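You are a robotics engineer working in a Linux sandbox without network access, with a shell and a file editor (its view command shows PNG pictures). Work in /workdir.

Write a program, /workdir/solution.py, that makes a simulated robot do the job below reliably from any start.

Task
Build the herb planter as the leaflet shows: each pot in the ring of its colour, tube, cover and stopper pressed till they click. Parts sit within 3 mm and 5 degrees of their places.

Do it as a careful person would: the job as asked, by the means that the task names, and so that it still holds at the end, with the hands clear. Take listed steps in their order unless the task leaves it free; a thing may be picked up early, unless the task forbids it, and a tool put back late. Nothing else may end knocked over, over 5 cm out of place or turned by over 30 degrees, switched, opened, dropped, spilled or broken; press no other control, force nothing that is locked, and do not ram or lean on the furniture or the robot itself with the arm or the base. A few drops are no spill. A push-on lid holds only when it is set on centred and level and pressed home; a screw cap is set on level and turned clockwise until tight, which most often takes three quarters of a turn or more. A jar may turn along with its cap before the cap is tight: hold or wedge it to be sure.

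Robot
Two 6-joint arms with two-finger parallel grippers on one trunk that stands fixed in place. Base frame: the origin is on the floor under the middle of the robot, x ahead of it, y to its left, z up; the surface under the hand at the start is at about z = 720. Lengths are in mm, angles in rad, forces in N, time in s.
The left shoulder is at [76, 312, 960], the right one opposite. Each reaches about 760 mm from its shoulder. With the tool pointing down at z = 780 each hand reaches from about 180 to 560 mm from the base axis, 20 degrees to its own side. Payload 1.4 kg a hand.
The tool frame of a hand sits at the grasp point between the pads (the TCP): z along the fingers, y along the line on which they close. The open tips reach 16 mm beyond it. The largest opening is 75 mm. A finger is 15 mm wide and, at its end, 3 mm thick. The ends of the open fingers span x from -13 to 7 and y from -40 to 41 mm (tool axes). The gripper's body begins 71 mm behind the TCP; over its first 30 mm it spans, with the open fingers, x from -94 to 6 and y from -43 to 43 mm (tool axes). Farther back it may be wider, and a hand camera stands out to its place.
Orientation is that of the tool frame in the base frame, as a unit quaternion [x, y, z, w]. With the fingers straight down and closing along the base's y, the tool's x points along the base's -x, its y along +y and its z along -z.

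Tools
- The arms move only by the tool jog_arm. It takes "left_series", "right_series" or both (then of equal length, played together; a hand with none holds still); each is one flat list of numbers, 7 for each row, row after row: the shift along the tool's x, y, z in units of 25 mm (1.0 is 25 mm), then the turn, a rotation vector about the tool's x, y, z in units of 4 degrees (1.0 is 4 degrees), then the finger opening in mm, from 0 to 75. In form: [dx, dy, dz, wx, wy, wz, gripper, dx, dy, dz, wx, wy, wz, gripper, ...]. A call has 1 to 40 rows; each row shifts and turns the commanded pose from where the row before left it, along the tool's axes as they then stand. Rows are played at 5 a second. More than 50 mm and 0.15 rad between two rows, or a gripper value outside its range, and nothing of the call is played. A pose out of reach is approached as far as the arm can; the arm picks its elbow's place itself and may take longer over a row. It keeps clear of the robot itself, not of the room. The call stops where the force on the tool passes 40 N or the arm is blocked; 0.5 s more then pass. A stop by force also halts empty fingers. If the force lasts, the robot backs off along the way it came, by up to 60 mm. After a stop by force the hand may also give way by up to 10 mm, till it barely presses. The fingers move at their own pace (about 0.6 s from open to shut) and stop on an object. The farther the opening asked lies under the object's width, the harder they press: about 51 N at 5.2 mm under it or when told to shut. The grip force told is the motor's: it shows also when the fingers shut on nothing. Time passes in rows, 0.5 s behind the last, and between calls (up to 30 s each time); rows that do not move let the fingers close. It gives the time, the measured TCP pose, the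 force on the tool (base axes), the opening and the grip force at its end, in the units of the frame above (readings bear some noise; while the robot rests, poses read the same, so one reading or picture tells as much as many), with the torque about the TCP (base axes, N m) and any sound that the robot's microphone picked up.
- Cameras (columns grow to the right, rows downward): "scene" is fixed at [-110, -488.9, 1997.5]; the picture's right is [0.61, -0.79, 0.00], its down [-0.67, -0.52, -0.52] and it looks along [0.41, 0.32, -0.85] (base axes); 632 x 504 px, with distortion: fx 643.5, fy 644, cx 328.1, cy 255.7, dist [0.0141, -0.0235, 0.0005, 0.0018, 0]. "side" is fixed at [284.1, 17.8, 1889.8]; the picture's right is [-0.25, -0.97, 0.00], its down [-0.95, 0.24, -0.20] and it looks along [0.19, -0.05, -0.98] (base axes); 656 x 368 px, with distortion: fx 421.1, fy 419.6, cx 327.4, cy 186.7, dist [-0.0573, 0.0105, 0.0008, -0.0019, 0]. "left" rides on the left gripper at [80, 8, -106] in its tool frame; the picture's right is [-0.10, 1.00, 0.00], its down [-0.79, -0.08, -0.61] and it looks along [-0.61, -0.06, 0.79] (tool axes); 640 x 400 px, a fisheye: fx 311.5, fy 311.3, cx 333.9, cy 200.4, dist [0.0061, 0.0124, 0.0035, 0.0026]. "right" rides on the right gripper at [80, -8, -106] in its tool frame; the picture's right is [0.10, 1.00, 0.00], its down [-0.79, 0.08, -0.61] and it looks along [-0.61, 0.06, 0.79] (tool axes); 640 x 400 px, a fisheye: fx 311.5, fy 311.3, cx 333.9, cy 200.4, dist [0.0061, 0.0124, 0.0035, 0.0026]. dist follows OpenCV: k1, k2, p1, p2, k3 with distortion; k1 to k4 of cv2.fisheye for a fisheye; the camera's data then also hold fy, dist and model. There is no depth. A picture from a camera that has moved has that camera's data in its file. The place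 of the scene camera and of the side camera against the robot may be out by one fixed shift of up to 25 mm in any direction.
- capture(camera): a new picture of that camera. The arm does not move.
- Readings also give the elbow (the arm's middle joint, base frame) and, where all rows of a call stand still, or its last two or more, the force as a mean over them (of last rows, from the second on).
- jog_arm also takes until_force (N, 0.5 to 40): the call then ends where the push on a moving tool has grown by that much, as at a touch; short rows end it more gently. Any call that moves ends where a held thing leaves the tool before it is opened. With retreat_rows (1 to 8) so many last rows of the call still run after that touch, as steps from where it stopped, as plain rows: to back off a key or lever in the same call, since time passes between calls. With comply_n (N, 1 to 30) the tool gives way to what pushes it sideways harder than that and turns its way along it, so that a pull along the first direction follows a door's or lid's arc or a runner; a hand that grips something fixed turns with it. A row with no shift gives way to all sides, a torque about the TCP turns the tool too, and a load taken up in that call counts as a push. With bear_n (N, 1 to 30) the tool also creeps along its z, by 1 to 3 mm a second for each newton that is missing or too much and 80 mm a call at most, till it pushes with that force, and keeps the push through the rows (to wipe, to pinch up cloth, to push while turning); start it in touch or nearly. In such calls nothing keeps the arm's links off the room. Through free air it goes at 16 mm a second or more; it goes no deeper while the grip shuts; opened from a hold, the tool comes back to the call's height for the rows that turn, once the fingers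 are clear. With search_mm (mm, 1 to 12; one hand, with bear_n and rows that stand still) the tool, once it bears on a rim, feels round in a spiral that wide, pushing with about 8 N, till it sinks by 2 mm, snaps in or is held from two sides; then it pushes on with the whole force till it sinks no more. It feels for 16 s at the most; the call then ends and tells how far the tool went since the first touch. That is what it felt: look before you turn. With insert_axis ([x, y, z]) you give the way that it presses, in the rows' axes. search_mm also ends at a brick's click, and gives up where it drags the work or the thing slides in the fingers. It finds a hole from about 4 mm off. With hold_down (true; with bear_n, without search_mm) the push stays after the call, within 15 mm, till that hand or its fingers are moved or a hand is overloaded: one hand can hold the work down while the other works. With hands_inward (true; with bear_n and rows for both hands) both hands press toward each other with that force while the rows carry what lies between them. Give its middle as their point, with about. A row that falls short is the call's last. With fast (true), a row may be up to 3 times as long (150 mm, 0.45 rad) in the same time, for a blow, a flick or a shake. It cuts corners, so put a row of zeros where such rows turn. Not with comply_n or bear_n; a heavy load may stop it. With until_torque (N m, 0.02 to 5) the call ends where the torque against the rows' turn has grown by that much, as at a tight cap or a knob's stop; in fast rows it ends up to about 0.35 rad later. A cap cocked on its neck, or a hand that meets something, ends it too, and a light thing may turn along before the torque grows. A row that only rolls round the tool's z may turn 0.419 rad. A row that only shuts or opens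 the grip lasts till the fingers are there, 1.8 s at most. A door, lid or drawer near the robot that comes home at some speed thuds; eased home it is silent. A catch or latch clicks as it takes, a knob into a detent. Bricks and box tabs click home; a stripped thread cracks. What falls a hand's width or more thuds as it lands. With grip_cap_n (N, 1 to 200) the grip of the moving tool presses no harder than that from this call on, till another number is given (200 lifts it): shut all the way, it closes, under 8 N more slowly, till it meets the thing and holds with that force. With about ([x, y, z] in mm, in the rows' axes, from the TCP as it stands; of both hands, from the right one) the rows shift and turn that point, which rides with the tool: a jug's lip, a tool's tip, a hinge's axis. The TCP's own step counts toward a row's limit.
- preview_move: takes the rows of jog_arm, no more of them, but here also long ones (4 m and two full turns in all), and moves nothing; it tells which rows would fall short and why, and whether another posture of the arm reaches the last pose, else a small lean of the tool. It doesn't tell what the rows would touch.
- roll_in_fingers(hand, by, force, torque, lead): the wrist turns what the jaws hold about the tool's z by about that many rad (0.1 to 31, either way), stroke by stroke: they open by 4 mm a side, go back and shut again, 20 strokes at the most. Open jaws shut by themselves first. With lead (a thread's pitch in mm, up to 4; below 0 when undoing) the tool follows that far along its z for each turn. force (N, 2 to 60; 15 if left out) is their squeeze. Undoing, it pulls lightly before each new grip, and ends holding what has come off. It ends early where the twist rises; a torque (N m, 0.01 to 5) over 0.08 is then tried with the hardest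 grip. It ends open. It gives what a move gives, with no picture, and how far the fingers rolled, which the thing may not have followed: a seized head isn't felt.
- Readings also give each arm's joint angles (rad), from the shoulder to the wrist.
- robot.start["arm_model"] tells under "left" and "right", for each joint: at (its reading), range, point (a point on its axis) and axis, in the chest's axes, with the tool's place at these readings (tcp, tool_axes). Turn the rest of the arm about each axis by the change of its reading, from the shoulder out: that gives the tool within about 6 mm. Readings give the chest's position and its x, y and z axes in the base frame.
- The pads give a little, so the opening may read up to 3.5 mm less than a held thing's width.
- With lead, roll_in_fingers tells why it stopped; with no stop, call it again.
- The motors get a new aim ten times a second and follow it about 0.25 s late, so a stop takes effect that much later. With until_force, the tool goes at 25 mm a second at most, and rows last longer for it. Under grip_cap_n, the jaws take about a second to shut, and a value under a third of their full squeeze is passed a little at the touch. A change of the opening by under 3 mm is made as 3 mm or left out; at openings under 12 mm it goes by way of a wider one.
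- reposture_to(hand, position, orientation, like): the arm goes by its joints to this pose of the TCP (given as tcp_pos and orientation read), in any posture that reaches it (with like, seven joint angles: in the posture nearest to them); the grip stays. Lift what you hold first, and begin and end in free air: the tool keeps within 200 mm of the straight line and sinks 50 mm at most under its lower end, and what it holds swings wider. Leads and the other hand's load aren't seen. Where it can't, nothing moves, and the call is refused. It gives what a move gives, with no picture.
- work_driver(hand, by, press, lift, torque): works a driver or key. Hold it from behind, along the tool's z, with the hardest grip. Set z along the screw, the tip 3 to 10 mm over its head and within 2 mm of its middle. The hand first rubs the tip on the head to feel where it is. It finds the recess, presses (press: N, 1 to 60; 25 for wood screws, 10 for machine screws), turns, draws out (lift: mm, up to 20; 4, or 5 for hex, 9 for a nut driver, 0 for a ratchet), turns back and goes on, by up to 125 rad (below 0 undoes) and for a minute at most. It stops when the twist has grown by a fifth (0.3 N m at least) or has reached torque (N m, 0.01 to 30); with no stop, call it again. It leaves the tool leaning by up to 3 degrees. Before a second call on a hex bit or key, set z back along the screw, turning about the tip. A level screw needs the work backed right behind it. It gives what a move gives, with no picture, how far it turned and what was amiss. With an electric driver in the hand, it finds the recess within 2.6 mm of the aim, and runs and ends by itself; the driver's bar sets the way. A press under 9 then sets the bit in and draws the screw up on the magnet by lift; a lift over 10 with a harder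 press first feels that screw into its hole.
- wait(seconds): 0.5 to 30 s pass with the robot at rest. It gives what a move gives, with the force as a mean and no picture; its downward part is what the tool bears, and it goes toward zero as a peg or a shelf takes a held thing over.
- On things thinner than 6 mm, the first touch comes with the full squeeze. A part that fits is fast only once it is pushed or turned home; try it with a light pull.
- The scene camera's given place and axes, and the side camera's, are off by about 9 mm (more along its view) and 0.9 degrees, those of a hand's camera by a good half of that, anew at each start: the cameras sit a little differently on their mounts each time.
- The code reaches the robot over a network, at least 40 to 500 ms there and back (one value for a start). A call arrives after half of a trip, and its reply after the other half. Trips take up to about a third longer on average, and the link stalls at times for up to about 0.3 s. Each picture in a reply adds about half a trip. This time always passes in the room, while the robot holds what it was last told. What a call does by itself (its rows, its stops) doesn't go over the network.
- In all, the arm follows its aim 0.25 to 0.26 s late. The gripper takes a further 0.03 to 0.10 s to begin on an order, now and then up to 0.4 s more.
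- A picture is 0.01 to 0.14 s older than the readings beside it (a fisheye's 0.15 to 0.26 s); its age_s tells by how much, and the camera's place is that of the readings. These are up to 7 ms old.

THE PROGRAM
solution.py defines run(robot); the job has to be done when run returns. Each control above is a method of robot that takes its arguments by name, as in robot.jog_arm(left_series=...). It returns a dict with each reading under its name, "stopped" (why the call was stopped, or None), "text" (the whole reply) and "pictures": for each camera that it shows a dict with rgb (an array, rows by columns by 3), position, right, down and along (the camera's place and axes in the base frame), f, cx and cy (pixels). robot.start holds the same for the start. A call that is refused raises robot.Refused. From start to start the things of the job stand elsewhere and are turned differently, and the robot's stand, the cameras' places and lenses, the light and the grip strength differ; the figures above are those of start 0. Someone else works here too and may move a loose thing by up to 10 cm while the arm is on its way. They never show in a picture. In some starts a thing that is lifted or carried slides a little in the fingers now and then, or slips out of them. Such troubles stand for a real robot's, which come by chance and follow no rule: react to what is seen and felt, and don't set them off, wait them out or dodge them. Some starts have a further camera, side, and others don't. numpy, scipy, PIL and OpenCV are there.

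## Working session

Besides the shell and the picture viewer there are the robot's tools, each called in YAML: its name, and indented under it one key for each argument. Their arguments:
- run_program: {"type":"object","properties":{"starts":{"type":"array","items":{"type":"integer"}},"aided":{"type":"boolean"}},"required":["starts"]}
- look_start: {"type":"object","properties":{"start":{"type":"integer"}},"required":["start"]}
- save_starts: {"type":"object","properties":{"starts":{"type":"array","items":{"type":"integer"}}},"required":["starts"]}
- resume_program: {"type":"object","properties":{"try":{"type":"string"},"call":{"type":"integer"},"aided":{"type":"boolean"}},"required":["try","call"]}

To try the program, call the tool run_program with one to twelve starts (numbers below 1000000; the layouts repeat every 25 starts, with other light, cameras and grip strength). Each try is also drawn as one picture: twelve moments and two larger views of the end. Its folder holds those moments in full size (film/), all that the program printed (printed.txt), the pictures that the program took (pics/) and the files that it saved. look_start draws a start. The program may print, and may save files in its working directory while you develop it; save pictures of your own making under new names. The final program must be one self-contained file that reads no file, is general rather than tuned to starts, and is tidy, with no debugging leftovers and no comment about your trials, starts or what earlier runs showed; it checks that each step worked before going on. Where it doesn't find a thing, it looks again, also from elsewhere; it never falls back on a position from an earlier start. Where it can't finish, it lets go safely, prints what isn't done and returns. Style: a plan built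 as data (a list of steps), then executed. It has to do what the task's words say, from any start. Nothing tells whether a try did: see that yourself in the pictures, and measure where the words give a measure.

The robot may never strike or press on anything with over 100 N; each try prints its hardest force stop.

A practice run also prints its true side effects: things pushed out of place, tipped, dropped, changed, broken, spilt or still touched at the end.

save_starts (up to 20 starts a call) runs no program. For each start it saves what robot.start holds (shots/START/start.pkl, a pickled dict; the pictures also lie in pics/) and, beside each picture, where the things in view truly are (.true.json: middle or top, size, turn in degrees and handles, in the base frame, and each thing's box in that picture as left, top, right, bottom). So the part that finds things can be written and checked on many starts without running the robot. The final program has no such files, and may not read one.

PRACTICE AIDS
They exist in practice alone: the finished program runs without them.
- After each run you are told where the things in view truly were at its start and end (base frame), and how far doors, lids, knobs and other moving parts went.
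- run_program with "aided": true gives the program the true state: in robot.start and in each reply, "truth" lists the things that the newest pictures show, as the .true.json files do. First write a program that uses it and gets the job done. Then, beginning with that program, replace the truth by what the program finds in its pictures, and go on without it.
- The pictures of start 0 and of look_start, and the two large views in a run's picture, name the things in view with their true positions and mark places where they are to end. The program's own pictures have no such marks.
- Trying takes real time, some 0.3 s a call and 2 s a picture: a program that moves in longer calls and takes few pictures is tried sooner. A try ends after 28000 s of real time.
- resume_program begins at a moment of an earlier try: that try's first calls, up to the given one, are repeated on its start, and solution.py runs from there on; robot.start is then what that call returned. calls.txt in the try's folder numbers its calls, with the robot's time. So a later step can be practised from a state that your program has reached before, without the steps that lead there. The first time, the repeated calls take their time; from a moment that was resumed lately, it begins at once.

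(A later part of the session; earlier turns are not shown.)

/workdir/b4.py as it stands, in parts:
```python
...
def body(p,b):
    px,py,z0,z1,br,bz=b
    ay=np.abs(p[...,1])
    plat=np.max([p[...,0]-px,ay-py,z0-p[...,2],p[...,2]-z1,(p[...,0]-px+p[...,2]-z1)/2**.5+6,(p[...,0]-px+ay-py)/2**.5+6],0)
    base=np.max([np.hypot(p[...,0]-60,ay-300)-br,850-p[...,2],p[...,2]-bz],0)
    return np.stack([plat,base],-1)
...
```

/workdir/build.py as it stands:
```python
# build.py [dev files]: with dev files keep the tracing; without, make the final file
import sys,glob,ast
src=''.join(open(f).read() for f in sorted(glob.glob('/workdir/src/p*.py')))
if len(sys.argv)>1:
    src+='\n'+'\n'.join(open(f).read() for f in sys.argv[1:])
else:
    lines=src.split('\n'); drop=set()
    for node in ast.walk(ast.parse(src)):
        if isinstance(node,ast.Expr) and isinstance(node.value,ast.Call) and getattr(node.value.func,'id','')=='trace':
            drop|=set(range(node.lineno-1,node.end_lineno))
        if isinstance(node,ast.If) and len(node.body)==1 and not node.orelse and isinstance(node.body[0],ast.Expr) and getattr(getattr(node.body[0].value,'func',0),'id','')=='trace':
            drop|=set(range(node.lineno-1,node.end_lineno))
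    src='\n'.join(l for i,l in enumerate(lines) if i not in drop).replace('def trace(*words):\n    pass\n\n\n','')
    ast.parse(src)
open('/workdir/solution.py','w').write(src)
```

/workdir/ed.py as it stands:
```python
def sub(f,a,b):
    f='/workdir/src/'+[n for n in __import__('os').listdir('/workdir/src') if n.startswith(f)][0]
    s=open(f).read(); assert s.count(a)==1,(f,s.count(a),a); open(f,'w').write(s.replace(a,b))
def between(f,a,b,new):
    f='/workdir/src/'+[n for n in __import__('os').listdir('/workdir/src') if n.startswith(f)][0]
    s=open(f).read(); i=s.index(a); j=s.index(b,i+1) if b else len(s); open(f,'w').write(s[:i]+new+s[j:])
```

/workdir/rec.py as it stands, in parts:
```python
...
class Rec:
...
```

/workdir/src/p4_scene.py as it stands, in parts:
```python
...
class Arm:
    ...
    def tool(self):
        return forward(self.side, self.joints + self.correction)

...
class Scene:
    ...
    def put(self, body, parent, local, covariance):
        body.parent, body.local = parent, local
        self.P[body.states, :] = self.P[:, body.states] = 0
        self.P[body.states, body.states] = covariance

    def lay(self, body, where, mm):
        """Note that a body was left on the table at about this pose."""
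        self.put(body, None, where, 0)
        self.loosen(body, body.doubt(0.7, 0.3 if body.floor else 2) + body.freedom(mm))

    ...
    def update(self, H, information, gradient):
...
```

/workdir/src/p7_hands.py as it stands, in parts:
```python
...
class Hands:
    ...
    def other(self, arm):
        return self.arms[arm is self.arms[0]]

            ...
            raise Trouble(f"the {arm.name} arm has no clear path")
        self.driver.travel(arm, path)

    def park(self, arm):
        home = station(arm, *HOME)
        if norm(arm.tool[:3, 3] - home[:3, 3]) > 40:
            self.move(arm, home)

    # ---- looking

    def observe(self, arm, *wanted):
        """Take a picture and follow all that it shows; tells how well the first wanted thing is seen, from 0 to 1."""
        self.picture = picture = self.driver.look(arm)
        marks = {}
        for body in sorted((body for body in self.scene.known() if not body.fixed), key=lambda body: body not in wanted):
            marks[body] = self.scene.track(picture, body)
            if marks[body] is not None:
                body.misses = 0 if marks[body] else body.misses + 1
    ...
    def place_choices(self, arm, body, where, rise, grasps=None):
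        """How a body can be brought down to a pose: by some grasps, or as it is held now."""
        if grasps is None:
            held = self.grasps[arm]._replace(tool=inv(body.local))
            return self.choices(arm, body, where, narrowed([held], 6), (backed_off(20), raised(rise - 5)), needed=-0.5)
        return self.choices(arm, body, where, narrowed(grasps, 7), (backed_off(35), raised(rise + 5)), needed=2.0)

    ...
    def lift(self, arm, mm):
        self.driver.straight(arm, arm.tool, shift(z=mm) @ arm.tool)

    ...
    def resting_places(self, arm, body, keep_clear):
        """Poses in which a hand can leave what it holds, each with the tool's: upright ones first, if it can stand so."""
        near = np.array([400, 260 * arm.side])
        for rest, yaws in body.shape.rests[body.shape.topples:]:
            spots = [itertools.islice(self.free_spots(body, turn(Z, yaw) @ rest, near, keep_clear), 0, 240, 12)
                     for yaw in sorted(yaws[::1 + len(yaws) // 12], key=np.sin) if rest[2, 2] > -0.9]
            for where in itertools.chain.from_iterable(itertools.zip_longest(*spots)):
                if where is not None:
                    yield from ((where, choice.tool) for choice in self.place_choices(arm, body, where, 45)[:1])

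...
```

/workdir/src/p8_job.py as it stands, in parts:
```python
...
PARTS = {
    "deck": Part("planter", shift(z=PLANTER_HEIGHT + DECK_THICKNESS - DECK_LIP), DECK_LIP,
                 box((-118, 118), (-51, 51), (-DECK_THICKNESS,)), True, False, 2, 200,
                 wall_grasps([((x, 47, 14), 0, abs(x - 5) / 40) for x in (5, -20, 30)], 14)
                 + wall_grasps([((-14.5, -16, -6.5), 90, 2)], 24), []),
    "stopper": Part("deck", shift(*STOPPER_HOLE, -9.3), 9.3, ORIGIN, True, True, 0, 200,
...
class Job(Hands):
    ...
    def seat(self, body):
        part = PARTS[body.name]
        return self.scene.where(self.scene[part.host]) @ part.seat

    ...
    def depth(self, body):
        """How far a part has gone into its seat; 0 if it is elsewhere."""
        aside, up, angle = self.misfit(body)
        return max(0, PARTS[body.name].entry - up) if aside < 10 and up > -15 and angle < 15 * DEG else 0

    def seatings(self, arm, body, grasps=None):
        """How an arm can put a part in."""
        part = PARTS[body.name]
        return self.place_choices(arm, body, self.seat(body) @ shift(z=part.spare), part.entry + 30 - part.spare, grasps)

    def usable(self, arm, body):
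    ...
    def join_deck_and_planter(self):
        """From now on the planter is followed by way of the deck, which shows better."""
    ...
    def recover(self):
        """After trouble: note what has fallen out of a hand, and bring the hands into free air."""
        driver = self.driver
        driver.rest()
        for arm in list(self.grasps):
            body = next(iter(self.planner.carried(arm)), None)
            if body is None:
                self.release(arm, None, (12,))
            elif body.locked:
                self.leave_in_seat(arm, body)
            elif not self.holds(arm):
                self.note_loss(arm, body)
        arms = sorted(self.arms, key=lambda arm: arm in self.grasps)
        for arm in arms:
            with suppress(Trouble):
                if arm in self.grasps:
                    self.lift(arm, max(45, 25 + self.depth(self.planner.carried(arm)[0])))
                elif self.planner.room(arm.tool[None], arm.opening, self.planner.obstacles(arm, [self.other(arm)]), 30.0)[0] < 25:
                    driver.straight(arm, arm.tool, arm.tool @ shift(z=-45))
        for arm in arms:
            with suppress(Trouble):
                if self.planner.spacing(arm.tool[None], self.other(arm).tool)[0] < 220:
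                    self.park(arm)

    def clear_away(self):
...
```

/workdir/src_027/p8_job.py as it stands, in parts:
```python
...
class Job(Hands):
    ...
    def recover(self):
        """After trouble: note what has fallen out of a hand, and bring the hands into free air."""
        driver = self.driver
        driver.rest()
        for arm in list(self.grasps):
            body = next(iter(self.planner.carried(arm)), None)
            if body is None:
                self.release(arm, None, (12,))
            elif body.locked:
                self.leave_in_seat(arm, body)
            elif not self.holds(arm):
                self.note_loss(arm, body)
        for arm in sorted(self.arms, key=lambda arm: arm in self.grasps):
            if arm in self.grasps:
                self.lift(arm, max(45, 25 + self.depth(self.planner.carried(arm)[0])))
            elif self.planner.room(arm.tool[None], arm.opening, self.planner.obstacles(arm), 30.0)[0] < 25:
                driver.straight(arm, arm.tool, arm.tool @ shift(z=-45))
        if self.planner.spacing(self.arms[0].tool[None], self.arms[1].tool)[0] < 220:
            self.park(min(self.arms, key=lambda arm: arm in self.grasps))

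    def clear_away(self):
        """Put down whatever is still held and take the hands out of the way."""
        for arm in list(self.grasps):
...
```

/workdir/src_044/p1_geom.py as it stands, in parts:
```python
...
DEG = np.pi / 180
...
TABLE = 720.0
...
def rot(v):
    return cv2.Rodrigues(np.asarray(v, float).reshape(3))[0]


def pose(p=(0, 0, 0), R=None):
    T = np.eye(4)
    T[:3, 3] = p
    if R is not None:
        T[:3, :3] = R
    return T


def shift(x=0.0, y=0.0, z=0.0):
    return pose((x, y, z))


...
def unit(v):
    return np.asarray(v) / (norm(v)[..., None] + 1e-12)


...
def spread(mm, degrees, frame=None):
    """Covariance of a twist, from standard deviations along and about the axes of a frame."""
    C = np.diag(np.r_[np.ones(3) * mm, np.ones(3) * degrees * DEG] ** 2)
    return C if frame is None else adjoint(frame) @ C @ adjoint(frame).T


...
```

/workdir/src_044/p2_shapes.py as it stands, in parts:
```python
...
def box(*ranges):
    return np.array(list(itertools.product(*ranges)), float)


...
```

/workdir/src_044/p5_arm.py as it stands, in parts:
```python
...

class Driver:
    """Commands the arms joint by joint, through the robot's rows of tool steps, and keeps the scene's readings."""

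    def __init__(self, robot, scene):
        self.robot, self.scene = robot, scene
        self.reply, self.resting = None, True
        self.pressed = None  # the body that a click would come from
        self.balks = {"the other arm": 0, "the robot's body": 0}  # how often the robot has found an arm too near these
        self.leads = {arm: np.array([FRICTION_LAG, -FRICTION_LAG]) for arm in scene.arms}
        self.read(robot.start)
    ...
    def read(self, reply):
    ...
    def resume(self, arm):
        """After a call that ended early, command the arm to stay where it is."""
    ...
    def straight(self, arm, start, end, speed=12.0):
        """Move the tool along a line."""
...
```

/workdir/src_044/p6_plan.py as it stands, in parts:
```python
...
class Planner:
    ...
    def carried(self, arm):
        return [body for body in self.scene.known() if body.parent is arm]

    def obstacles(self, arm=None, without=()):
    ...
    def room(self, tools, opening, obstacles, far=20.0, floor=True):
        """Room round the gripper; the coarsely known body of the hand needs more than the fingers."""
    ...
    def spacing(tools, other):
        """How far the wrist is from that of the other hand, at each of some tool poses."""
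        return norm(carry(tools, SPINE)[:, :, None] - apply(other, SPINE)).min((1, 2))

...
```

View /workdir/v/a.jpg

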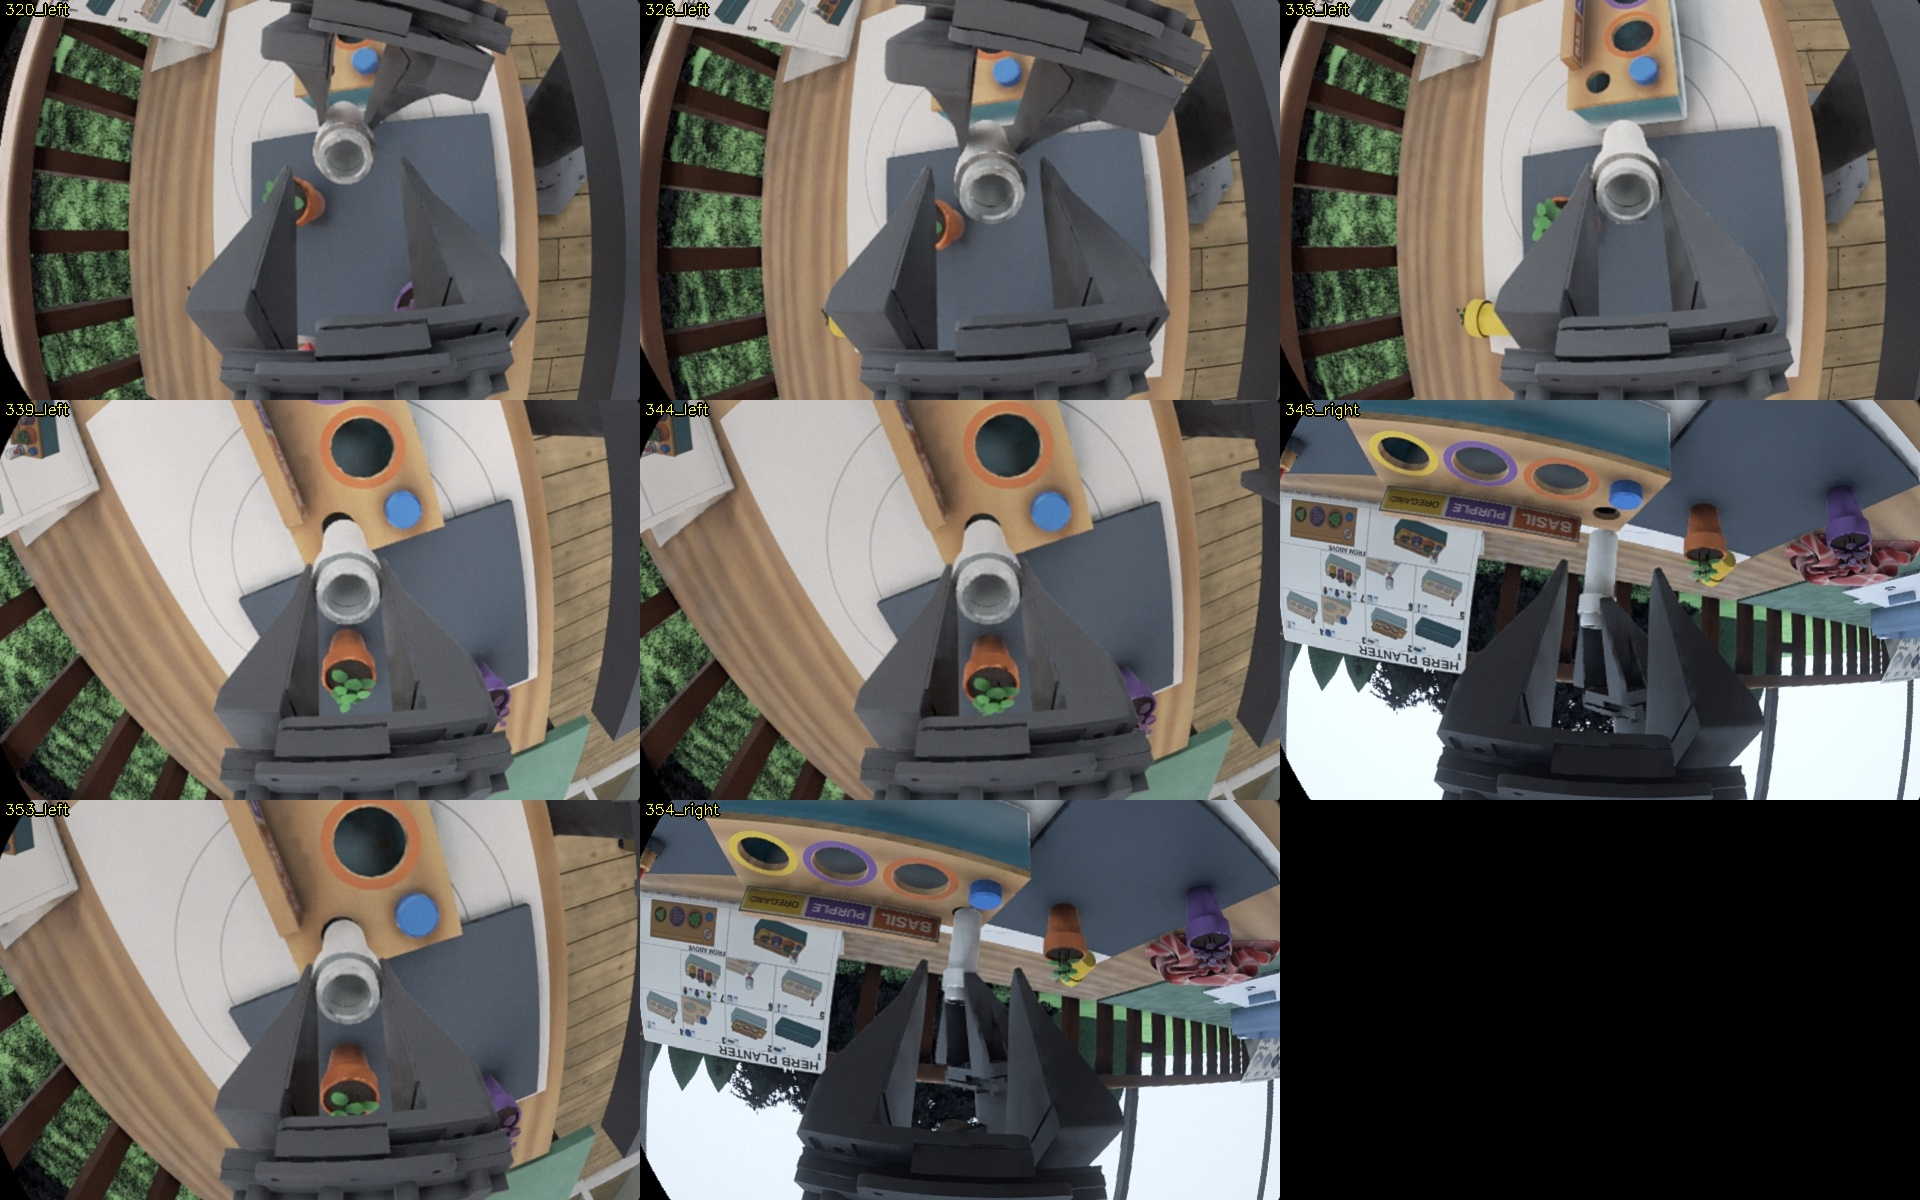

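resume_program:
  try: "runs/045_start114"
  call: 322
  aided: true

```text
start 114: the program ran to its end; ended at 470 s after 3 calls; force stops 0; side effects: pl tube is still touched; picture: runs/047_start114/film.png
truly, at the start (base frame, mm): teal planter middle [515.0, -50.0, 755.0], turned -90.0 degrees; planter deck middle [263.0, -396.0, 750.0], turned 94.0 degrees; basil pot middle [470.0, 201.0, 778.0], turned 169.0 degrees; purple basil pot middle [331.0, 312.0, 777.0], turned 61.0 degrees; oregano pot middle [623.0, 328.0, 746.0], turned -98.0 degrees; level float middle [469.0, -343.0, 779.0], turned -86.0 degrees; gauge tube middle [508.0, -292.0, 745.0], turned 164.0 degrees; gauge cover middle [283.0, -231.0, 747.0], turned -38.0 degrees; filler stopper middle [344.0, 166.0, 741.0], turned 141.0 degrees; red towel middle [449.0, 502.0, 742.0], its own corners [[406.0, 397.0, 746.0], [538.0, 437.0, 723.0], [459.0, 464.0, 780.0], [350.0, 610.0, 723.0]], 19% lying open; planter parts board middle [388.0, -339.0, 734.0], turned -86.0 degrees; herb pot board middle [405.0, 240.0, 725.0], turned -90.0 degrees
truly, at the end (base frame, mm): teal planter middle [399.0, -41.0, 755.0], turned -92.0 degrees; planter deck middle [399.0, -41.0, 803.0], turned -92.0 degrees; basil pot middle [470.0, 201.0, 778.0], turned 169.0 degrees; purple basil pot middle [331.0, 312.0, 777.0], turned 61.0 degrees; oregano pot middle [623.0, 328.0, 746.0], turned -98.0 degrees; level float middle [469.0, -343.0, 779.0], turned -86.0 degrees; gauge tube middle [419.0, 61.0, 898.0], turned 148.0 degrees; gauge cover middle [286.0, -232.0, 747.0], turned -20.0 degrees; filler stopper middle [374.0, 59.0, 800.0], turned 127.0 degrees; herb pot board middle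 [405.0, 240.0, 725.0], turned -90.0 degrees; planter parts board middle [388.0, -339.0, 734.0], turned -86.0 degrees
left [415.9, 55.7, 941.6] [-0.579, 0.807, -0.077, -0.086] [0.415, 0.55, 0.0, 1.332, 1.215, 1.342, 1.665] 29.9
right [264.6, -423.3, 958.8] [0.184, 0.982, 0.018, 0.025] [-0.546, 0.012, 0.0, 1.892, 1.204, 1.518, -0.175] 38.0
[{'name': 'gauge tube', 'centre': [419.0, 61.0, 898.0], 'size': [32.0, 30.0, 86.0], 'yaw': 148.0, 'tilt': 2, 'foot_top_z': [855.0, 942.0]}]
```

resume_program:
  try: "runs/045_start114"
  call: 315
  aided: true

```text
start 114: the program ran to its end; ended at 456 s after 3 calls; force stops 0; side effects: pl tube is still touched; pl tube does not stay where it was left; picture: runs/048_start114/film.png
truly, at the start (base frame, mm): teal planter middle [515.0, -50.0, 755.0], turned -90.0 degrees; planter deck middle [263.0, -396.0, 750.0], turned 94.0 degrees; basil pot middle [470.0, 201.0, 778.0], turned 169.0 degrees; purple basil pot middle [331.0, 312.0, 777.0], turned 61.0 degrees; oregano pot middle [623.0, 328.0, 746.0], turned -98.0 degrees; level float middle [469.0, -343.0, 779.0], turned -86.0 degrees; gauge tube middle [508.0, -292.0, 745.0], turned 164.0 degrees; gauge cover middle [283.0, -231.0, 747.0], turned -38.0 degrees; filler stopper middle [344.0, 166.0, 741.0], turned 141.0 degrees; red towel middle [449.0, 502.0, 742.0], its own corners [[406.0, 397.0, 746.0], [538.0, 437.0, 723.0], [459.0, 464.0, 780.0], [350.0, 610.0, 723.0]], 19% lying open; planter parts board middle [388.0, -339.0, 734.0], turned -86.0 degrees; herb pot board middle [405.0, 240.0, 725.0], turned -90.0 degrees
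truly, at the end (base frame, mm): teal planter middle [399.0, -41.0, 755.0], turned -92.0 degrees; planter deck middle [399.0, -41.0, 803.0], turned -92.0 degrees; basil pot middle [470.0, 201.0, 778.0], turned 169.0 degrees; purple basil pot middle [331.0, 312.0, 777.0], turned 61.0 degrees; oregano pot middle [623.0, 328.0, 746.0], turned -98.0 degrees; level float middle [469.0, -343.0, 779.0], turned -86.0 degrees; gauge tube middle [423.0, 60.0, 840.0], turned 148.0 degrees; gauge cover middle [286.0, -232.0, 747.0], turned -20.0 degrees; filler stopper middle [374.0, 59.0, 800.0], turned 127.0 degrees; herb pot board middle [405.0, 240.0, 725.0], turned -90.0 degrees; planter parts board middle [388.0, -339.0, 734.0], turned -86.0 degrees
left [420.0, 55.1, 881.1] [-0.579, 0.807, -0.09, -0.078] [0.412, 0.585, 0.0, 1.524, 0.958, 1.344, 1.665] 29.9
right [278.9, 34.7, 912.2] [-0.118, 0.933, 0.067, 0.334] [1.115, 0.188, 0.0, 1.977, 0.447, 2.044, 0.733] 38.0
[{'name': 'gauge tube', 'centre': [423.0, 60.0, 840.0], 'size': [32.0, 30.0, 86.0], 'yaw': 148.0, 'tilt': 1, 'foot_top_z': [797.0, 883.0]}]
```

resume_program:
  try: "runs/045_start114"
  call: 327
  aided: true

```text
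start 114: the program ran to its end; ended at 483 s after 3 calls; force stops 0; side effects: pl tube is still touched; picture: runs/049_start114/film.png
truly, at the start (base frame, mm): teal planter middle [515.0, -50.0, 755.0], turned -90.0 degrees; planter deck middle [263.0, -396.0, 750.0], turned 94.0 degrees; basil pot middle [470.0, 201.0, 778.0], turned 169.0 degrees; purple basil pot middle [331.0, 312.0, 777.0], turned 61.0 degrees; oregano pot middle [623.0, 328.0, 746.0], turned -98.0 degrees; level float middle [469.0, -343.0, 779.0], turned -86.0 degrees; gauge tube middle [508.0, -292.0, 745.0], turned 164.0 degrees; gauge cover middle [283.0, -231.0, 747.0], turned -38.0 degrees; filler stopper middle [344.0, 166.0, 741.0], turned 141.0 degrees; red towel middle [449.0, 502.0, 742.0], its own corners [[406.0, 397.0, 746.0], [538.0, 437.0, 723.0], [459.0, 464.0, 780.0], [350.0, 610.0, 723.0]], 19% lying open; planter parts board middle [388.0, -339.0, 734.0], turned -86.0 degrees; herb pot board middle [405.0, 240.0, 725.0], turned -90.0 degrees
truly, at the end (base frame, mm): teal planter middle [399.0, -41.0, 755.0], turned -92.0 degrees; planter deck middle [399.0, -41.0, 803.0], turned -92.0 degrees; basil pot middle [470.0, 201.0, 778.0], turned 169.0 degrees; purple basil pot middle [331.0, 312.0, 777.0], turned 61.0 degrees; oregano pot middle [623.0, 328.0, 746.0], turned -98.0 degrees; level float middle [469.0, -343.0, 779.0], turned -86.0 degrees; gauge tube middle [428.0, 58.0, 971.0], turned 148.0 degrees; gauge cover middle [286.0, -232.0, 747.0], turned -20.0 degrees; filler stopper middle [374.0, 59.0, 800.0], turned 127.0 degrees; planter parts board middle [388.0, -339.0, 734.0], turned -86.0 degrees; herb pot board middle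 [405.0, 240.0, 725.0], turned -90.0 degrees
left [421.6, 53.2, 1013.8] [-0.577, 0.808, -0.094, -0.076] [0.415, 0.562, 0.0, 1.026, 1.468, 1.342, 1.665] 29.9
right [265.5, -423.9, 959.5] [0.184, 0.982, 0.018, 0.026] [-0.546, 0.014, 0.0, 1.887, 1.206, 1.518, -0.175] 38.0
[{'name': 'gauge tube', 'centre': [428.0, 58.0, 971.0], 'size': [32.0, 30.0, 86.0], 'yaw': 148.0, 'tilt': 1, 'foot_top_z': [928.0, 1015.0]}]
```

resume_program:
  try: "runs/045_start114"
  call: 339
  aided: true

```text
start 114: the program ran to its end; ended at 515 s after 3 calls; force stops 0; side effects: pl tube is still touched; picture: runs/050_start114/film.png
truly, at the start (base frame, mm): teal planter middle [515.0, -50.0, 755.0], turned -90.0 degrees; planter deck middle [263.0, -396.0, 750.0], turned 94.0 degrees; basil pot middle [470.0, 201.0, 778.0], turned 169.0 degrees; purple basil pot middle [331.0, 312.0, 777.0], turned 61.0 degrees; oregano pot middle [623.0, 328.0, 746.0], turned -98.0 degrees; level float middle [469.0, -343.0, 779.0], turned -86.0 degrees; gauge tube middle [508.0, -292.0, 745.0], turned 164.0 degrees; gauge cover middle [283.0, -231.0, 747.0], turned -38.0 degrees; filler stopper middle [344.0, 166.0, 741.0], turned 141.0 degrees; red towel middle [449.0, 502.0, 742.0], its own corners [[406.0, 397.0, 746.0], [538.0, 437.0, 723.0], [459.0, 464.0, 780.0], [350.0, 610.0, 723.0]], 19% lying open; planter parts board middle [388.0, -339.0, 734.0], turned -86.0 degrees; herb pot board middle [405.0, 240.0, 725.0], turned -90.0 degrees
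truly, at the end (base frame, mm): teal planter middle [399.0, -41.0, 755.0], turned -92.0 degrees; planter deck middle [399.0, -41.0, 803.0], turned -92.0 degrees; basil pot middle [470.0, 201.0, 778.0], turned 169.0 degrees; purple basil pot middle [331.0, 312.0, 777.0], turned 61.0 degrees; oregano pot middle [623.0, 328.0, 746.0], turned -98.0 degrees; level float middle [469.0, -343.0, 779.0], turned -86.0 degrees; gauge tube middle [545.0, 6.0, 1070.0], turned 146.0 degrees; gauge cover middle [286.0, -232.0, 747.0], turned -20.0 degrees; filler stopper middle [374.0, 59.0, 800.0], turned 127.0 degrees; planter parts board middle [388.0, -339.0, 734.0], turned -86.0 degrees
left [526.0, 8.3, 1120.9] [-0.523, 0.786, -0.324, 0.066] [0.414, 0.757, 0.0, 0.424, 1.319, 1.344, 1.663] 29.6
right [267.0, -424.6, 960.5] [0.184, 0.982, 0.018, 0.027] [-0.546, 0.016, 0.0, 1.88, 1.206, 1.517, -0.176] 38.0
[{'name': 'gauge tube', 'centre': [545.0, 6.0, 1070.0], 'size': [32.0, 30.0, 86.0], 'yaw': 146.0, 'tilt': 32, 'foot_top_z': [1024.0, 1117.0]}]
```

```bash
cd /workdir && cat src/p3_vision.py
```

```text
# ----------------------------------------------------------------------------------------------- pictures

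Fit = namedtuple("Fit", "pose information gradient quality seen")


class Picture:
    """A fisheye picture of a hand camera, with its colours balanced on the gripper's grey."""

    def __init__(self, data, arm):
        self.arm, self.joints, self.opening = arm, arm.joints, arm.opening
        self.focal = np.array([data["f"], data.get("fy", data["f"])])
        self.middle = np.array([data["cx"], data["cy"]])
        self.dist = np.array(data["dist"], float)
        rgb = data["rgb"].astype(np.float32)
        self.height, self.width = rgb.shape[:2]
        grey = np.median(rgb[-28:-2, self.width // 2 - 90:self.width // 2 + 110].reshape(-1, 3), 0) + 1
        self.rgb = cv2.GaussianBlur(rgb * (grey.mean() / grey * [0.95, 1.0, 1.08]).astype(np.float32), (0, 0), 0.6)
        self.grey = float(grey.mean())
        self.smooth = cv2.GaussianBlur(self.rgb, (0, 0), 1.0)
        self.log = np.log(self.smooth + 20)
        self.maps = {}

    def bend(self, angle):
        return 1 + np.polyval(np.r_[self.dist[3::-1], 0], angle**2)

    def project(self, points):
        r = norm(points[..., :2]) + 1e-9
        angle = np.arctan2(r, points[..., 2])
        return points[..., :2] * (angle * self.bend(angle) / r)[..., None] * self.focal + self.middle

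    def rays(self, pixels):
        m = (pixels - self.middle) / self.focal
        angle = r = norm(m) + 1e-9
        for _ in range(5):
            angle = r / self.bend(angle)
        return np.concatenate([m * (np.sin(angle) / r)[..., None], np.cos(angle)[..., None]], -1)

    def inside(self, pixels, border=5):
        within = np.all((pixels > border) & (pixels < [self.width - border, self.height - border]), -1)
        return within & (norm((pixels - self.middle) / self.focal) < 1.08)

    def likeness(self, rgb, colour, table=COLOUR_TABLE):
        """From 0 to 1, how well RGB values suit a row of a colour table."""
        hue, half, sat_low, sat_high, dark, bright = np.moveaxis(table[colour], -1, 0)
        log = np.log(rgb + 8)
        a, b = log[..., 0] - log[..., 1], log[..., 2] - log[..., 1]
        saturation, light = np.hypot(a, b), np.log(rgb.mean(-1) / self.grey + 1e-3)
        off = np.abs((np.degrees(np.arctan2(b, a)) - hue + 180) % 360 - 180)
        return (ramp(half - off, -5, 5) * ramp(saturation - sat_low, -0.04, 0.04) * ramp(sat_high - saturation, -0.05, 0.05)
                * ramp(light - np.log(dark), -0.2, 0.2) * ramp(np.log(bright) - light, -0.2, 0.2))

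    def colour_map(self, colour):
        if colour not in self.maps:
            self.maps[colour] = self.likeness(self.smooth, colour)
        return self.maps[colour]

    def trace(self, T, edges):
        """Pixels and outward normals of the edges of a shape at the pose T in the camera's frame."""
        points = edges[:, POINT]
        pixels, ahead, beside = self.project(apply(T, [points, points + 0.3 * edges[:, TANGENT],
                                                       points + 0.3 * edges[:, OUT]]))
        normals = unit(ahead - pixels)[:, ::-1] * [1, -1]
        return pixels, normals * np.sign(np.sum((beside - pixels) * normals, 1))[:, None]

    def match(self, outlines, normals, colours, gap, hidden=None):
        """How well each outline (pixels) separates the shape's colours from their surroundings."""
        limit = [self.width - 1, self.height - 1]
        inner, outer = (np.clip(outlines + (s * gap * normals + 0.5), 0, limit).astype(int).T for s in (-1, 1))
        like = np.zeros(inner.shape[1:], np.float32)
        for colour in np.unique(colours):
            rows = colours == colour
            like[rows] = self.colour_map(int(colour))[inner[1][rows], inner[0][rows]]
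        contrast = norm(self.log[inner[1], inner[0]] - self.log[outer[1], outer[0]])
        unseen = ~self.inside(outlines).T
        if hidden is not None:
            unseen |= hidden[outer[1], outer[0]] | hidden[inner[1], inner[0]]
        return np.where(unseen, 0.25, like * contrast / (contrast + 0.15)).mean(0)

    def find_edges(self, pixels, normals, colours, reach):
        """Distance along each normal to the best edge, its contrast and the colour likeness inside it."""
        t = np.arange(-reach - 3, reach + 3.01, 0.5)
        profile = 0
        for aside in (-1, 0, 1):
            at = ((pixels + aside * normals[:, ::-1] * [1, -1])[:, None] + t[:, None] * normals[:, None]).astype(np.float32)
            profile = profile + cv2.remap(self.rgb, at, None, cv2.INTER_LINEAR, borderMode=cv2.BORDER_REPLICATE) / 3
        like, shaded = (self.likeness(profile, colours.astype(int)[:, None], table) for table in (COLOUR_TABLE, SHADED_TABLE))
        slope = norm(profile[:, 7:-3] - profile[:, 3:-7])
        contrast = slope / (profile[:, 5:-5].mean(-1) + 20)
        beyond, like, t = like[:, 10:], np.maximum(like, 0.45 * shaded), t[5:-5]
        within = np.maximum(like[:, :-10], like[:, 2:-8])
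        score = contrast / (contrast + 0.4) * (0.1 + within) * (1.4 - beyond) * np.exp(-0.5 * (t / reach) ** 2)
        peak = (slope[:, 1:-1] >= slope[:, :-2]) & (slope[:, 1:-1] > slope[:, 2:])
        i, k = np.arange(len(pixels)), np.argmax(score[:, 1:-1] * peak, 1) + 1
        a, b, c = slope[i, k - 1], slope[i, k], slope[i, k + 1]
        fine = np.clip(0.5 * (a - c) / np.minimum(a - 2 * b + c, -1e-6), -1, 1)
        return t[k] + 0.5 * fine, contrast[i, k] * peak[i, k - 1], within[i, k]

    @staticmethod
    def screened(points, screens):
        """Which points lie behind one of the screens, each a (shape, pose, margin)."""
        hidden = np.zeros(len(points), bool)
        for shape, where, margin in screens:
            back = inv(where)
            local = apply(back, points)
            near = norm(np.cross(unit(local - back[:3, 3]), shape.centre - back[:3, 3])) < shape.radius + 2 * margin
            if near.any():
                hidden[near] |= shape.first_hit(back[:3, 3], local[near], margin) < 1
        return hidden

    def hidden_map(self, screens):
        v, u = np.mgrid[2:self.height + 2:4, 2:self.width + 2:4]
        hidden = self.screened(150 * self.rays(np.stack([u.ravel(), v.ravel()], 1)), screens)
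        return np.kron(hidden.reshape(u.shape), np.ones((4, 4), bool))

    def visible_edges(self, shape, T, screens):
        """The outline of a shape as far as it shows, and which fraction of it that is."""
        edges = shape.unhidden_outline(inv(T)[:3, 3])
        points = apply(T, edges[:, POINT])
        seen = self.inside(self.project(points)) & ~self.screened(points, screens)
        return edges[seen], seen.sum() / max(1, len(seen))

    def slide(self, shape, T, screens, window):
        """Move a pose across the line of sight to where its outline matches best."""
        edges, _ = self.visible_edges(shape, T, screens)
        if len(edges) < 8:
            return T
        step = max(2.0, window / 10)
        offsets = step * np.array(list(itertools.product(np.arange(-(window // step), window // step + 1), repeat=2)))
        edges = edges[::1 + len(edges) // 120]
        pixels, normals = self.trace(T, edges)
        score = self.match(pixels + offsets[:, None], normals, edges[:, COLOUR], 1 + 0.75 * step)
        offset = offsets[np.argmax(score - 0.05 * (norm(offsets) / window) ** 2)]
        centre = apply(T, edges[:, POINT].mean(0))
        return pose(self.rays(self.project(centre) + offset) * norm(centre) - centre) @ T

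    def shading(self, shape, T, screens, size=40):
        """From 0 to 1, how well the brightness within a shape's outline follows the directions of its faces."""
        centre, back = apply(T, shape.centre), inv(T)
        radius = shape.radius * self.focal[0] / norm(centre)
        pixels = self.project(centre) + np.array(list(itertools.product(np.linspace(-radius, radius, size), repeat=2)))
        points = self.rays(pixels) * norm(centre)
        normals = shape.normals_seen(back[:3, 3], apply(back, points)).reshape(size, size, 3)
        used = cv2.erode(normals.any(-1).astype(np.uint8), np.ones((5, 5), np.uint8)).ravel() > 0
        used &= self.inside(pixels) & ~self.screened(points, screens)
        if used.sum() < 100:
            return 0.5
        light = np.log(cv2.remap(self.rgb, pixels[None, used].astype(np.float32), None, cv2.INTER_LINEAR)[0].mean(-1) + 10)
        normals = cv2.GaussianBlur(normals, (0, 0), max(0.5, 0.4 * size / radius)).reshape(-1, 3)[used]
        terms = np.column_stack([normals, np.ones(len(normals))])
        unexplained = light - terms @ np.linalg.lstsq(terms, light, rcond=None)[0]
        return 1 - unexplained.var() / (light.var() + 0.02**2)

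    def fit(self, shape, expected, covariance, screens, start=None, reaches=(6, 5, 4, 3, 2, 2)):
        """Pose of a shape in the camera's frame from its edges; None if too little of it shows."""
        T = expected if start is None else start
        prior = np.zeros((7, 7))
        prior[:6, :6], prior[6, 6] = np.linalg.inv(covariance), 1 / 0.3**2
        for reach in reaches:
            edges, seen = self.visible_edges(shape, T, screens)
            if len(edges) < 12:
                return None
            pixels, normals = self.trace(T, edges)
            gap, contrast, like = self.find_edges(pixels, normals, edges[:, COLOUR], reach)
            nudged = self.project(apply(T, edges[:, POINT] + 0.1 * np.eye(3)[:, None]))
            slope = np.sum((nudged - pixels) * normals, -1).T / 0.1
            J = np.column_stack([slope, np.cross(edges[:, POINT], slope), np.ones(len(edges))])
            trust = ramp(contrast, 0.03, 0.2) * (0.1 + 0.9 * like) * min(1, 50 / len(edges)) / 0.45**2
            error, step = np.r_[untwist(inv(expected) @ T), 0], np.zeros(7)
            for scale in (reach, 0.5 * reach, 0.35 * reach):
                weight = trust / (1 + ((gap - J @ step) / scale) ** 2) ** 2
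                A, b = J.T * weight @ J, J.T * weight @ gap
                step = np.linalg.solve(A + prior, b - prior @ error)
            T = T @ twist(step[:6])
        good = (np.abs(gap - J @ step) < np.maximum(1, 0.55 * norm(slope))) * ramp(contrast, 0.03, 0.08) * ramp(like, 0.1, 0.5)
        bias = A[:6, 6] / (A[6, 6] + prior[6, 6])
        information = A[:6, :6] - np.outer(bias, A[:6, 6])
        quality = good.mean() * (0.8 + 0.2 * ramp(self.shading(shape, T, screens), 0.25, 0.7) if shape.stubby else 1)
        return Fit(T, information, b[:6] - bias * b[6] - information @ step[:6], quality, seen)
```

```bash
cd /workdir && export OMP_NUM_THREADS=1 && cat > /tmp/e.py <<'EOF'
from ed import *
sub('p5','''class Driver:
''','''def succeeds(action, *arguments):
    with suppress(Trouble):
        action(*arguments)
        return True
    return False


class Driver:
''')
sub('p7','''    # ---- looking
''','''    def untangle(self):
        """Take both hands home.  One that is held back, as by the other arm, edges outward by some way that is left."""
        balks = dict(self.driver.balks)
        for arm in self.arms * 3:
            if not succeeds(self.park, arm):
                any(succeeds(self.move, arm, pose(50 * way) @ arm.tool) for way in unit(box((0, 1, -1), (arm.side,), (0, 1))))
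        self.driver.balks.update(balks)

    # ---- looking
''')
sub('p7','''upright ones first, if it can stand so."""
        near = np.array([400, 260 * arm.side])
        for rest, yaws in body.shape.rests[body.shape.topples:]:
''','''upright ones first, unless it topples easily."""
        near, rests = np.array([400, 260 * arm.side]), body.shape.rests
        for rest, yaws in rests[::-1] if body.shape.topples else rests:
''')
sub('p8','''        """How an arm can put a part in."""
        part = PARTS[body.name]
        return self.place_choices(arm, body, self.seat(body) @ shift(z=part.spare), part.entry + 30 - part.spare, grasps)
''','''        """How an arm can put a part in, by some grasps or as it is held.  Then the last of the way may be left to a press."""
        part = PARTS[body.name]
        spare = 0.3 * part.entry if part.clicks and grasps is None else part.spare
        return self.place_choices(arm, body, self.seat(body) @ shift(z=spare), part.entry + 30 - spare, grasps)
''')
sub('p8','''        arms = sorted(self.arms, key=lambda arm: arm in self.grasps)
        for arm in arms:
            with suppress(Trouble):
                if arm in self.grasps:
                    self.lift(arm, max(45, 25 + self.depth(self.planner.carried(arm)[0])))
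                elif self.planner.room(arm.tool[None], arm.opening, self.planner.obstacles(arm, [self.other(arm)]), 30.0)[0] < 25:
                    driver.straight(arm, arm.tool, arm.tool @ shift(z=-45))
        for arm in arms:
            with suppress(Trouble):
                if self.planner.spacing(arm.tool[None], self.other(arm).tool)[0] < 220:
                    self.park(arm)
''','''        for arm in sorted(self.arms, key=lambda arm: arm in self.grasps):
            if arm not in self.grasps:
                if self.planner.room(arm.tool[None], arm.opening, self.planner.obstacles(arm, [self.other(arm)]), 30.0)[0] < 25:
                    succeeds(driver.straight, arm, arm.tool, arm.tool @ shift(z=-45))
            elif arm.tool[2, 3] < TABLE + 220:
                succeeds(self.lift, arm, max(45, 25 + self.depth(self.planner.carried(arm)[0])))
        right, left = self.arms
        if any(driver.balks.values()) or self.planner.spacing(right.tool[None], left.tool)[0] < 220:
            self.untangle()
''')
EOF
python /tmp/e.py; python - <<'EOF'
import glob,numpy as np
G={}; exec(''.join(open(f).read() for f in sorted(glob.glob('/workdir/src/p*.py'))),G)
for n in ('tube','float','cover','stopper'):
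    s=G[n+'_shape'](); print(n,s.topples,[(np.round(r[2,2],2),len(y)) for r,y in s.rests])
EOF
cat t_seed.py
```

```text
tube True [(np.float64(1.0), 1), (np.float64(0.05), 36)]
float True [(np.float64(1.0), 1), (np.float64(-0.02), 36)]
cover False [(np.float64(1.0), 1), (np.float64(-1.0), 1), (np.float64(0.0), 36)]
stopper False [(np.float64(1.0), 1), (np.float64(-1.0), 1), (np.float64(0.0), 36)]
_search=Job.search
def _s(self,pictures,body,area=AREA,rests=None):
    if body.name=='planter' and not body.placed:
        self.scene.lay(body,pose((386,35,720),rot(Z*-89*DEG)),5); return 1
    return _search(self,pictures,body,area,rests)
Job.search=_s
PLAN[:]=[PLAN[0],PLAN[2],PLAN[3],PLAN[6]]
ATTEMPTS=6
```

View /workdir/runs/045_start121/film.png

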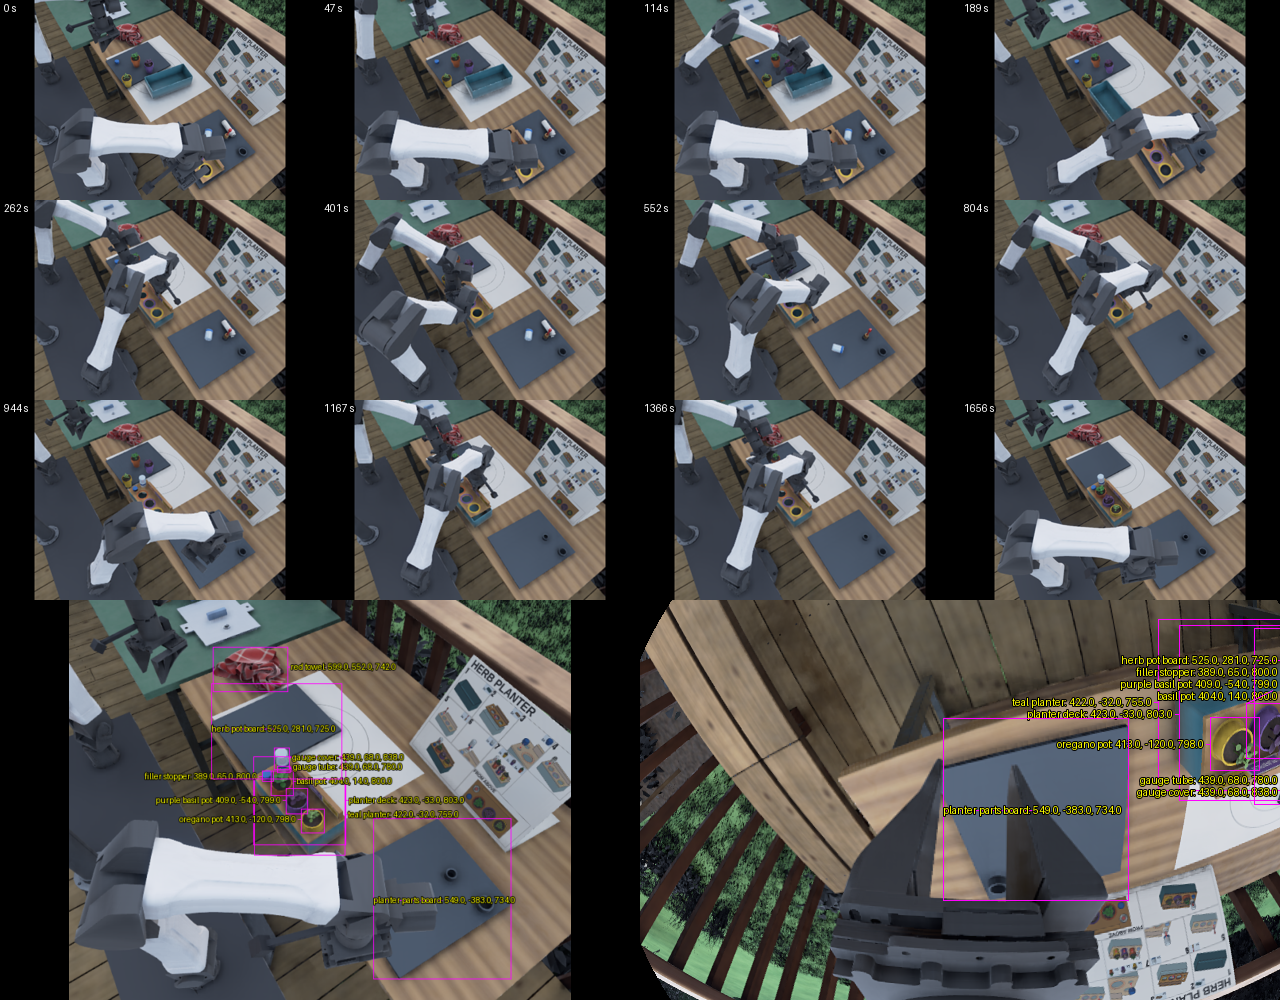

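```bash
cd /workdir && cat > t_probe.py <<'EOF'
def run(robot):
    job=Job(Rec(robot)); sc=job.scene; job.planner.front=270
    sc.lay(sc['planter'],pose((392,4,720),rot(Z*-92*DEG)),3)
    sc.lay(sc['deck'],pose((392,3,798),rot(Z*-92*DEG)),3)
    job.join_deck_and_planter()
    for n in ('stopper','tube','cover'):
        sc.put(sc[n],sc[PARTS[n].host],PARTS[n].seat,spread(.3,.3)); sc[n].locked=True
    sc.lay(sc['orange pot'],pose((367,343,730)),3)
    for arm in job.arms: job.driver.resume(arm)
    job.driver.balks['the other arm']=1
    job.recover()
    for arm in job.arms: print(arm.name,arm.tool[:3,3],job.driver.balks)
EOF
python build.py rec.py t_probe.py
```

```text
(no output)
```

resume_program:
  try: "runs/045_start123"
  call: 547

```text
start 123: the program ran to its end; ended at 813 s after 7 calls; force stops 0; side effects: none; picture: runs/051_start123/film.png
truly, at the start (base frame, mm): teal planter middle [540.0, -3.0, 755.0], turned -97.0 degrees; planter deck middle [381.0, -222.0, 751.0], turned -179.0 degrees; basil pot middle [367.0, 343.0, 778.0], turned 102.0 degrees; purple basil pot middle [561.0, 381.0, 777.0], turned -64.0 degrees; oregano pot middle [661.0, 322.0, 747.0], turned 89.0 degrees; level float middle [521.0, -311.0, 779.0], turned -91.0 degrees; gauge tube middle [456.0, -363.0, 745.0], turned 85.0 degrees; gauge cover middle [566.0, -250.0, 747.0], turned -5.0 degrees; filler stopper middle [494.0, 222.0, 741.0], turned -152.0 degrees; herb pot board middle [451.0, 283.0, 725.0], turned -89.0 degrees; planter parts board middle [441.0, -300.0, 734.0], turned -91.0 degrees; red towel middle [499.0, 552.0, 742.0], its own corners [[456.0, 447.0, 746.0], [588.0, 487.0, 723.0], [509.0, 514.0, 780.0], [400.0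, 659.0, 723.0]], 19% lying open
truly, at the end (base frame, mm): teal planter middle [392.0, 4.0, 755.0], turned -92.0 degrees; planter deck middle [392.0, 3.0, 803.0], turned -92.0 degrees; basil pot middle [367.0, 343.0, 778.0], turned 102.0 degrees; purple basil pot middle [561.0, 381.0, 777.0], turned -64.0 degrees; oregano pot middle [661.0, 322.0, 747.0], turned 89.0 degrees; gauge tube middle [418.0, 102.0, 780.0], turned 146.0 degrees; gauge cover middle [418.0, 102.0, 838.0], turned 174.0 degrees; filler stopper middle [368.0, 104.0, 800.0], turned 134.0 degrees; planter parts board middle [441.0, -300.0, 734.0], turned -91.0 degrees; herb pot board middle [451.0, 283.0, 725.0], turned -89.0 degrees; red towel middle [499.0, 552.0, 742.0], its own corners [[456.0, 447.0, 746.0], [588.0, 487.0, 723.0], [509.0, 514.0, 780.0], [400.0, 659.0, 723.0]], 19% lying open
right [ 261.24 -420.23  960.44] {'the other arm': 1, "the robot's body": 0}
left [258.22 417.99 960.38] {'the other arm': 1, "the robot's body": 0}
```

resume_program:
  try: "runs/045_start123"
  call: 639

```text
start 123: the program ran to its end; ended at 897 s after 13 calls; force stops 0; side effects: none; picture: runs/052_start123/film.png
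truly, at the start (base frame, mm): teal planter middle [540.0, -3.0, 755.0], turned -97.0 degrees; planter deck middle [381.0, -222.0, 751.0], turned -179.0 degrees; basil pot middle [367.0, 343.0, 778.0], turned 102.0 degrees; purple basil pot middle [561.0, 381.0, 777.0], turned -64.0 degrees; oregano pot middle [661.0, 322.0, 747.0], turned 89.0 degrees; level float middle [521.0, -311.0, 779.0], turned -91.0 degrees; gauge tube middle [456.0, -363.0, 745.0], turned 85.0 degrees; gauge cover middle [566.0, -250.0, 747.0], turned -5.0 degrees; filler stopper middle [494.0, 222.0, 741.0], turned -152.0 degrees; herb pot board middle [451.0, 283.0, 725.0], turned -89.0 degrees; planter parts board middle [441.0, -300.0, 734.0], turned -91.0 degrees; red towel middle [499.0, 552.0, 742.0], its own corners [[456.0, 447.0, 746.0], [588.0, 487.0, 723.0], [509.0, 514.0, 780.0], [400.0, 659.0, 723.0]], 19% lying open
truly, at the end (base frame, mm): teal planter middle [392.0, 4.0, 755.0], turned -92.0 degrees; planter deck middle [392.0, 3.0, 803.0], turned -92.0 degrees; basil pot middle [367.0, 343.0, 778.0], turned 102.0 degrees; purple basil pot middle [561.0, 381.0, 777.0], turned -64.0 degrees; oregano pot middle [661.0, 322.0, 747.0], turned 89.0 degrees; gauge tube middle [418.0, 102.0, 780.0], turned 146.0 degrees; gauge cover middle [418.0, 102.0, 838.0], turned 174.0 degrees; filler stopper middle [368.0, 104.0, 800.0], turned 134.0 degrees; planter parts board middle [441.0, -300.0, 734.0], turned -91.0 degrees; herb pot board middle [451.0, 283.0, 725.0], turned -89.0 degrees; red towel middle [499.0, 552.0, 742.0], its own corners [[456.0, 447.0, 746.0], [588.0, 487.0, 723.0], [509.0, 514.0, 780.0], [400.0, 659.0, 723.0]], 19% lying open
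right [ 259.75 -416.87  959.26] {'the other arm': 2, "the robot's body": 0}
left [256.64 415.86 962.29] {'the other arm': 2, "the robot's body": 0}
```

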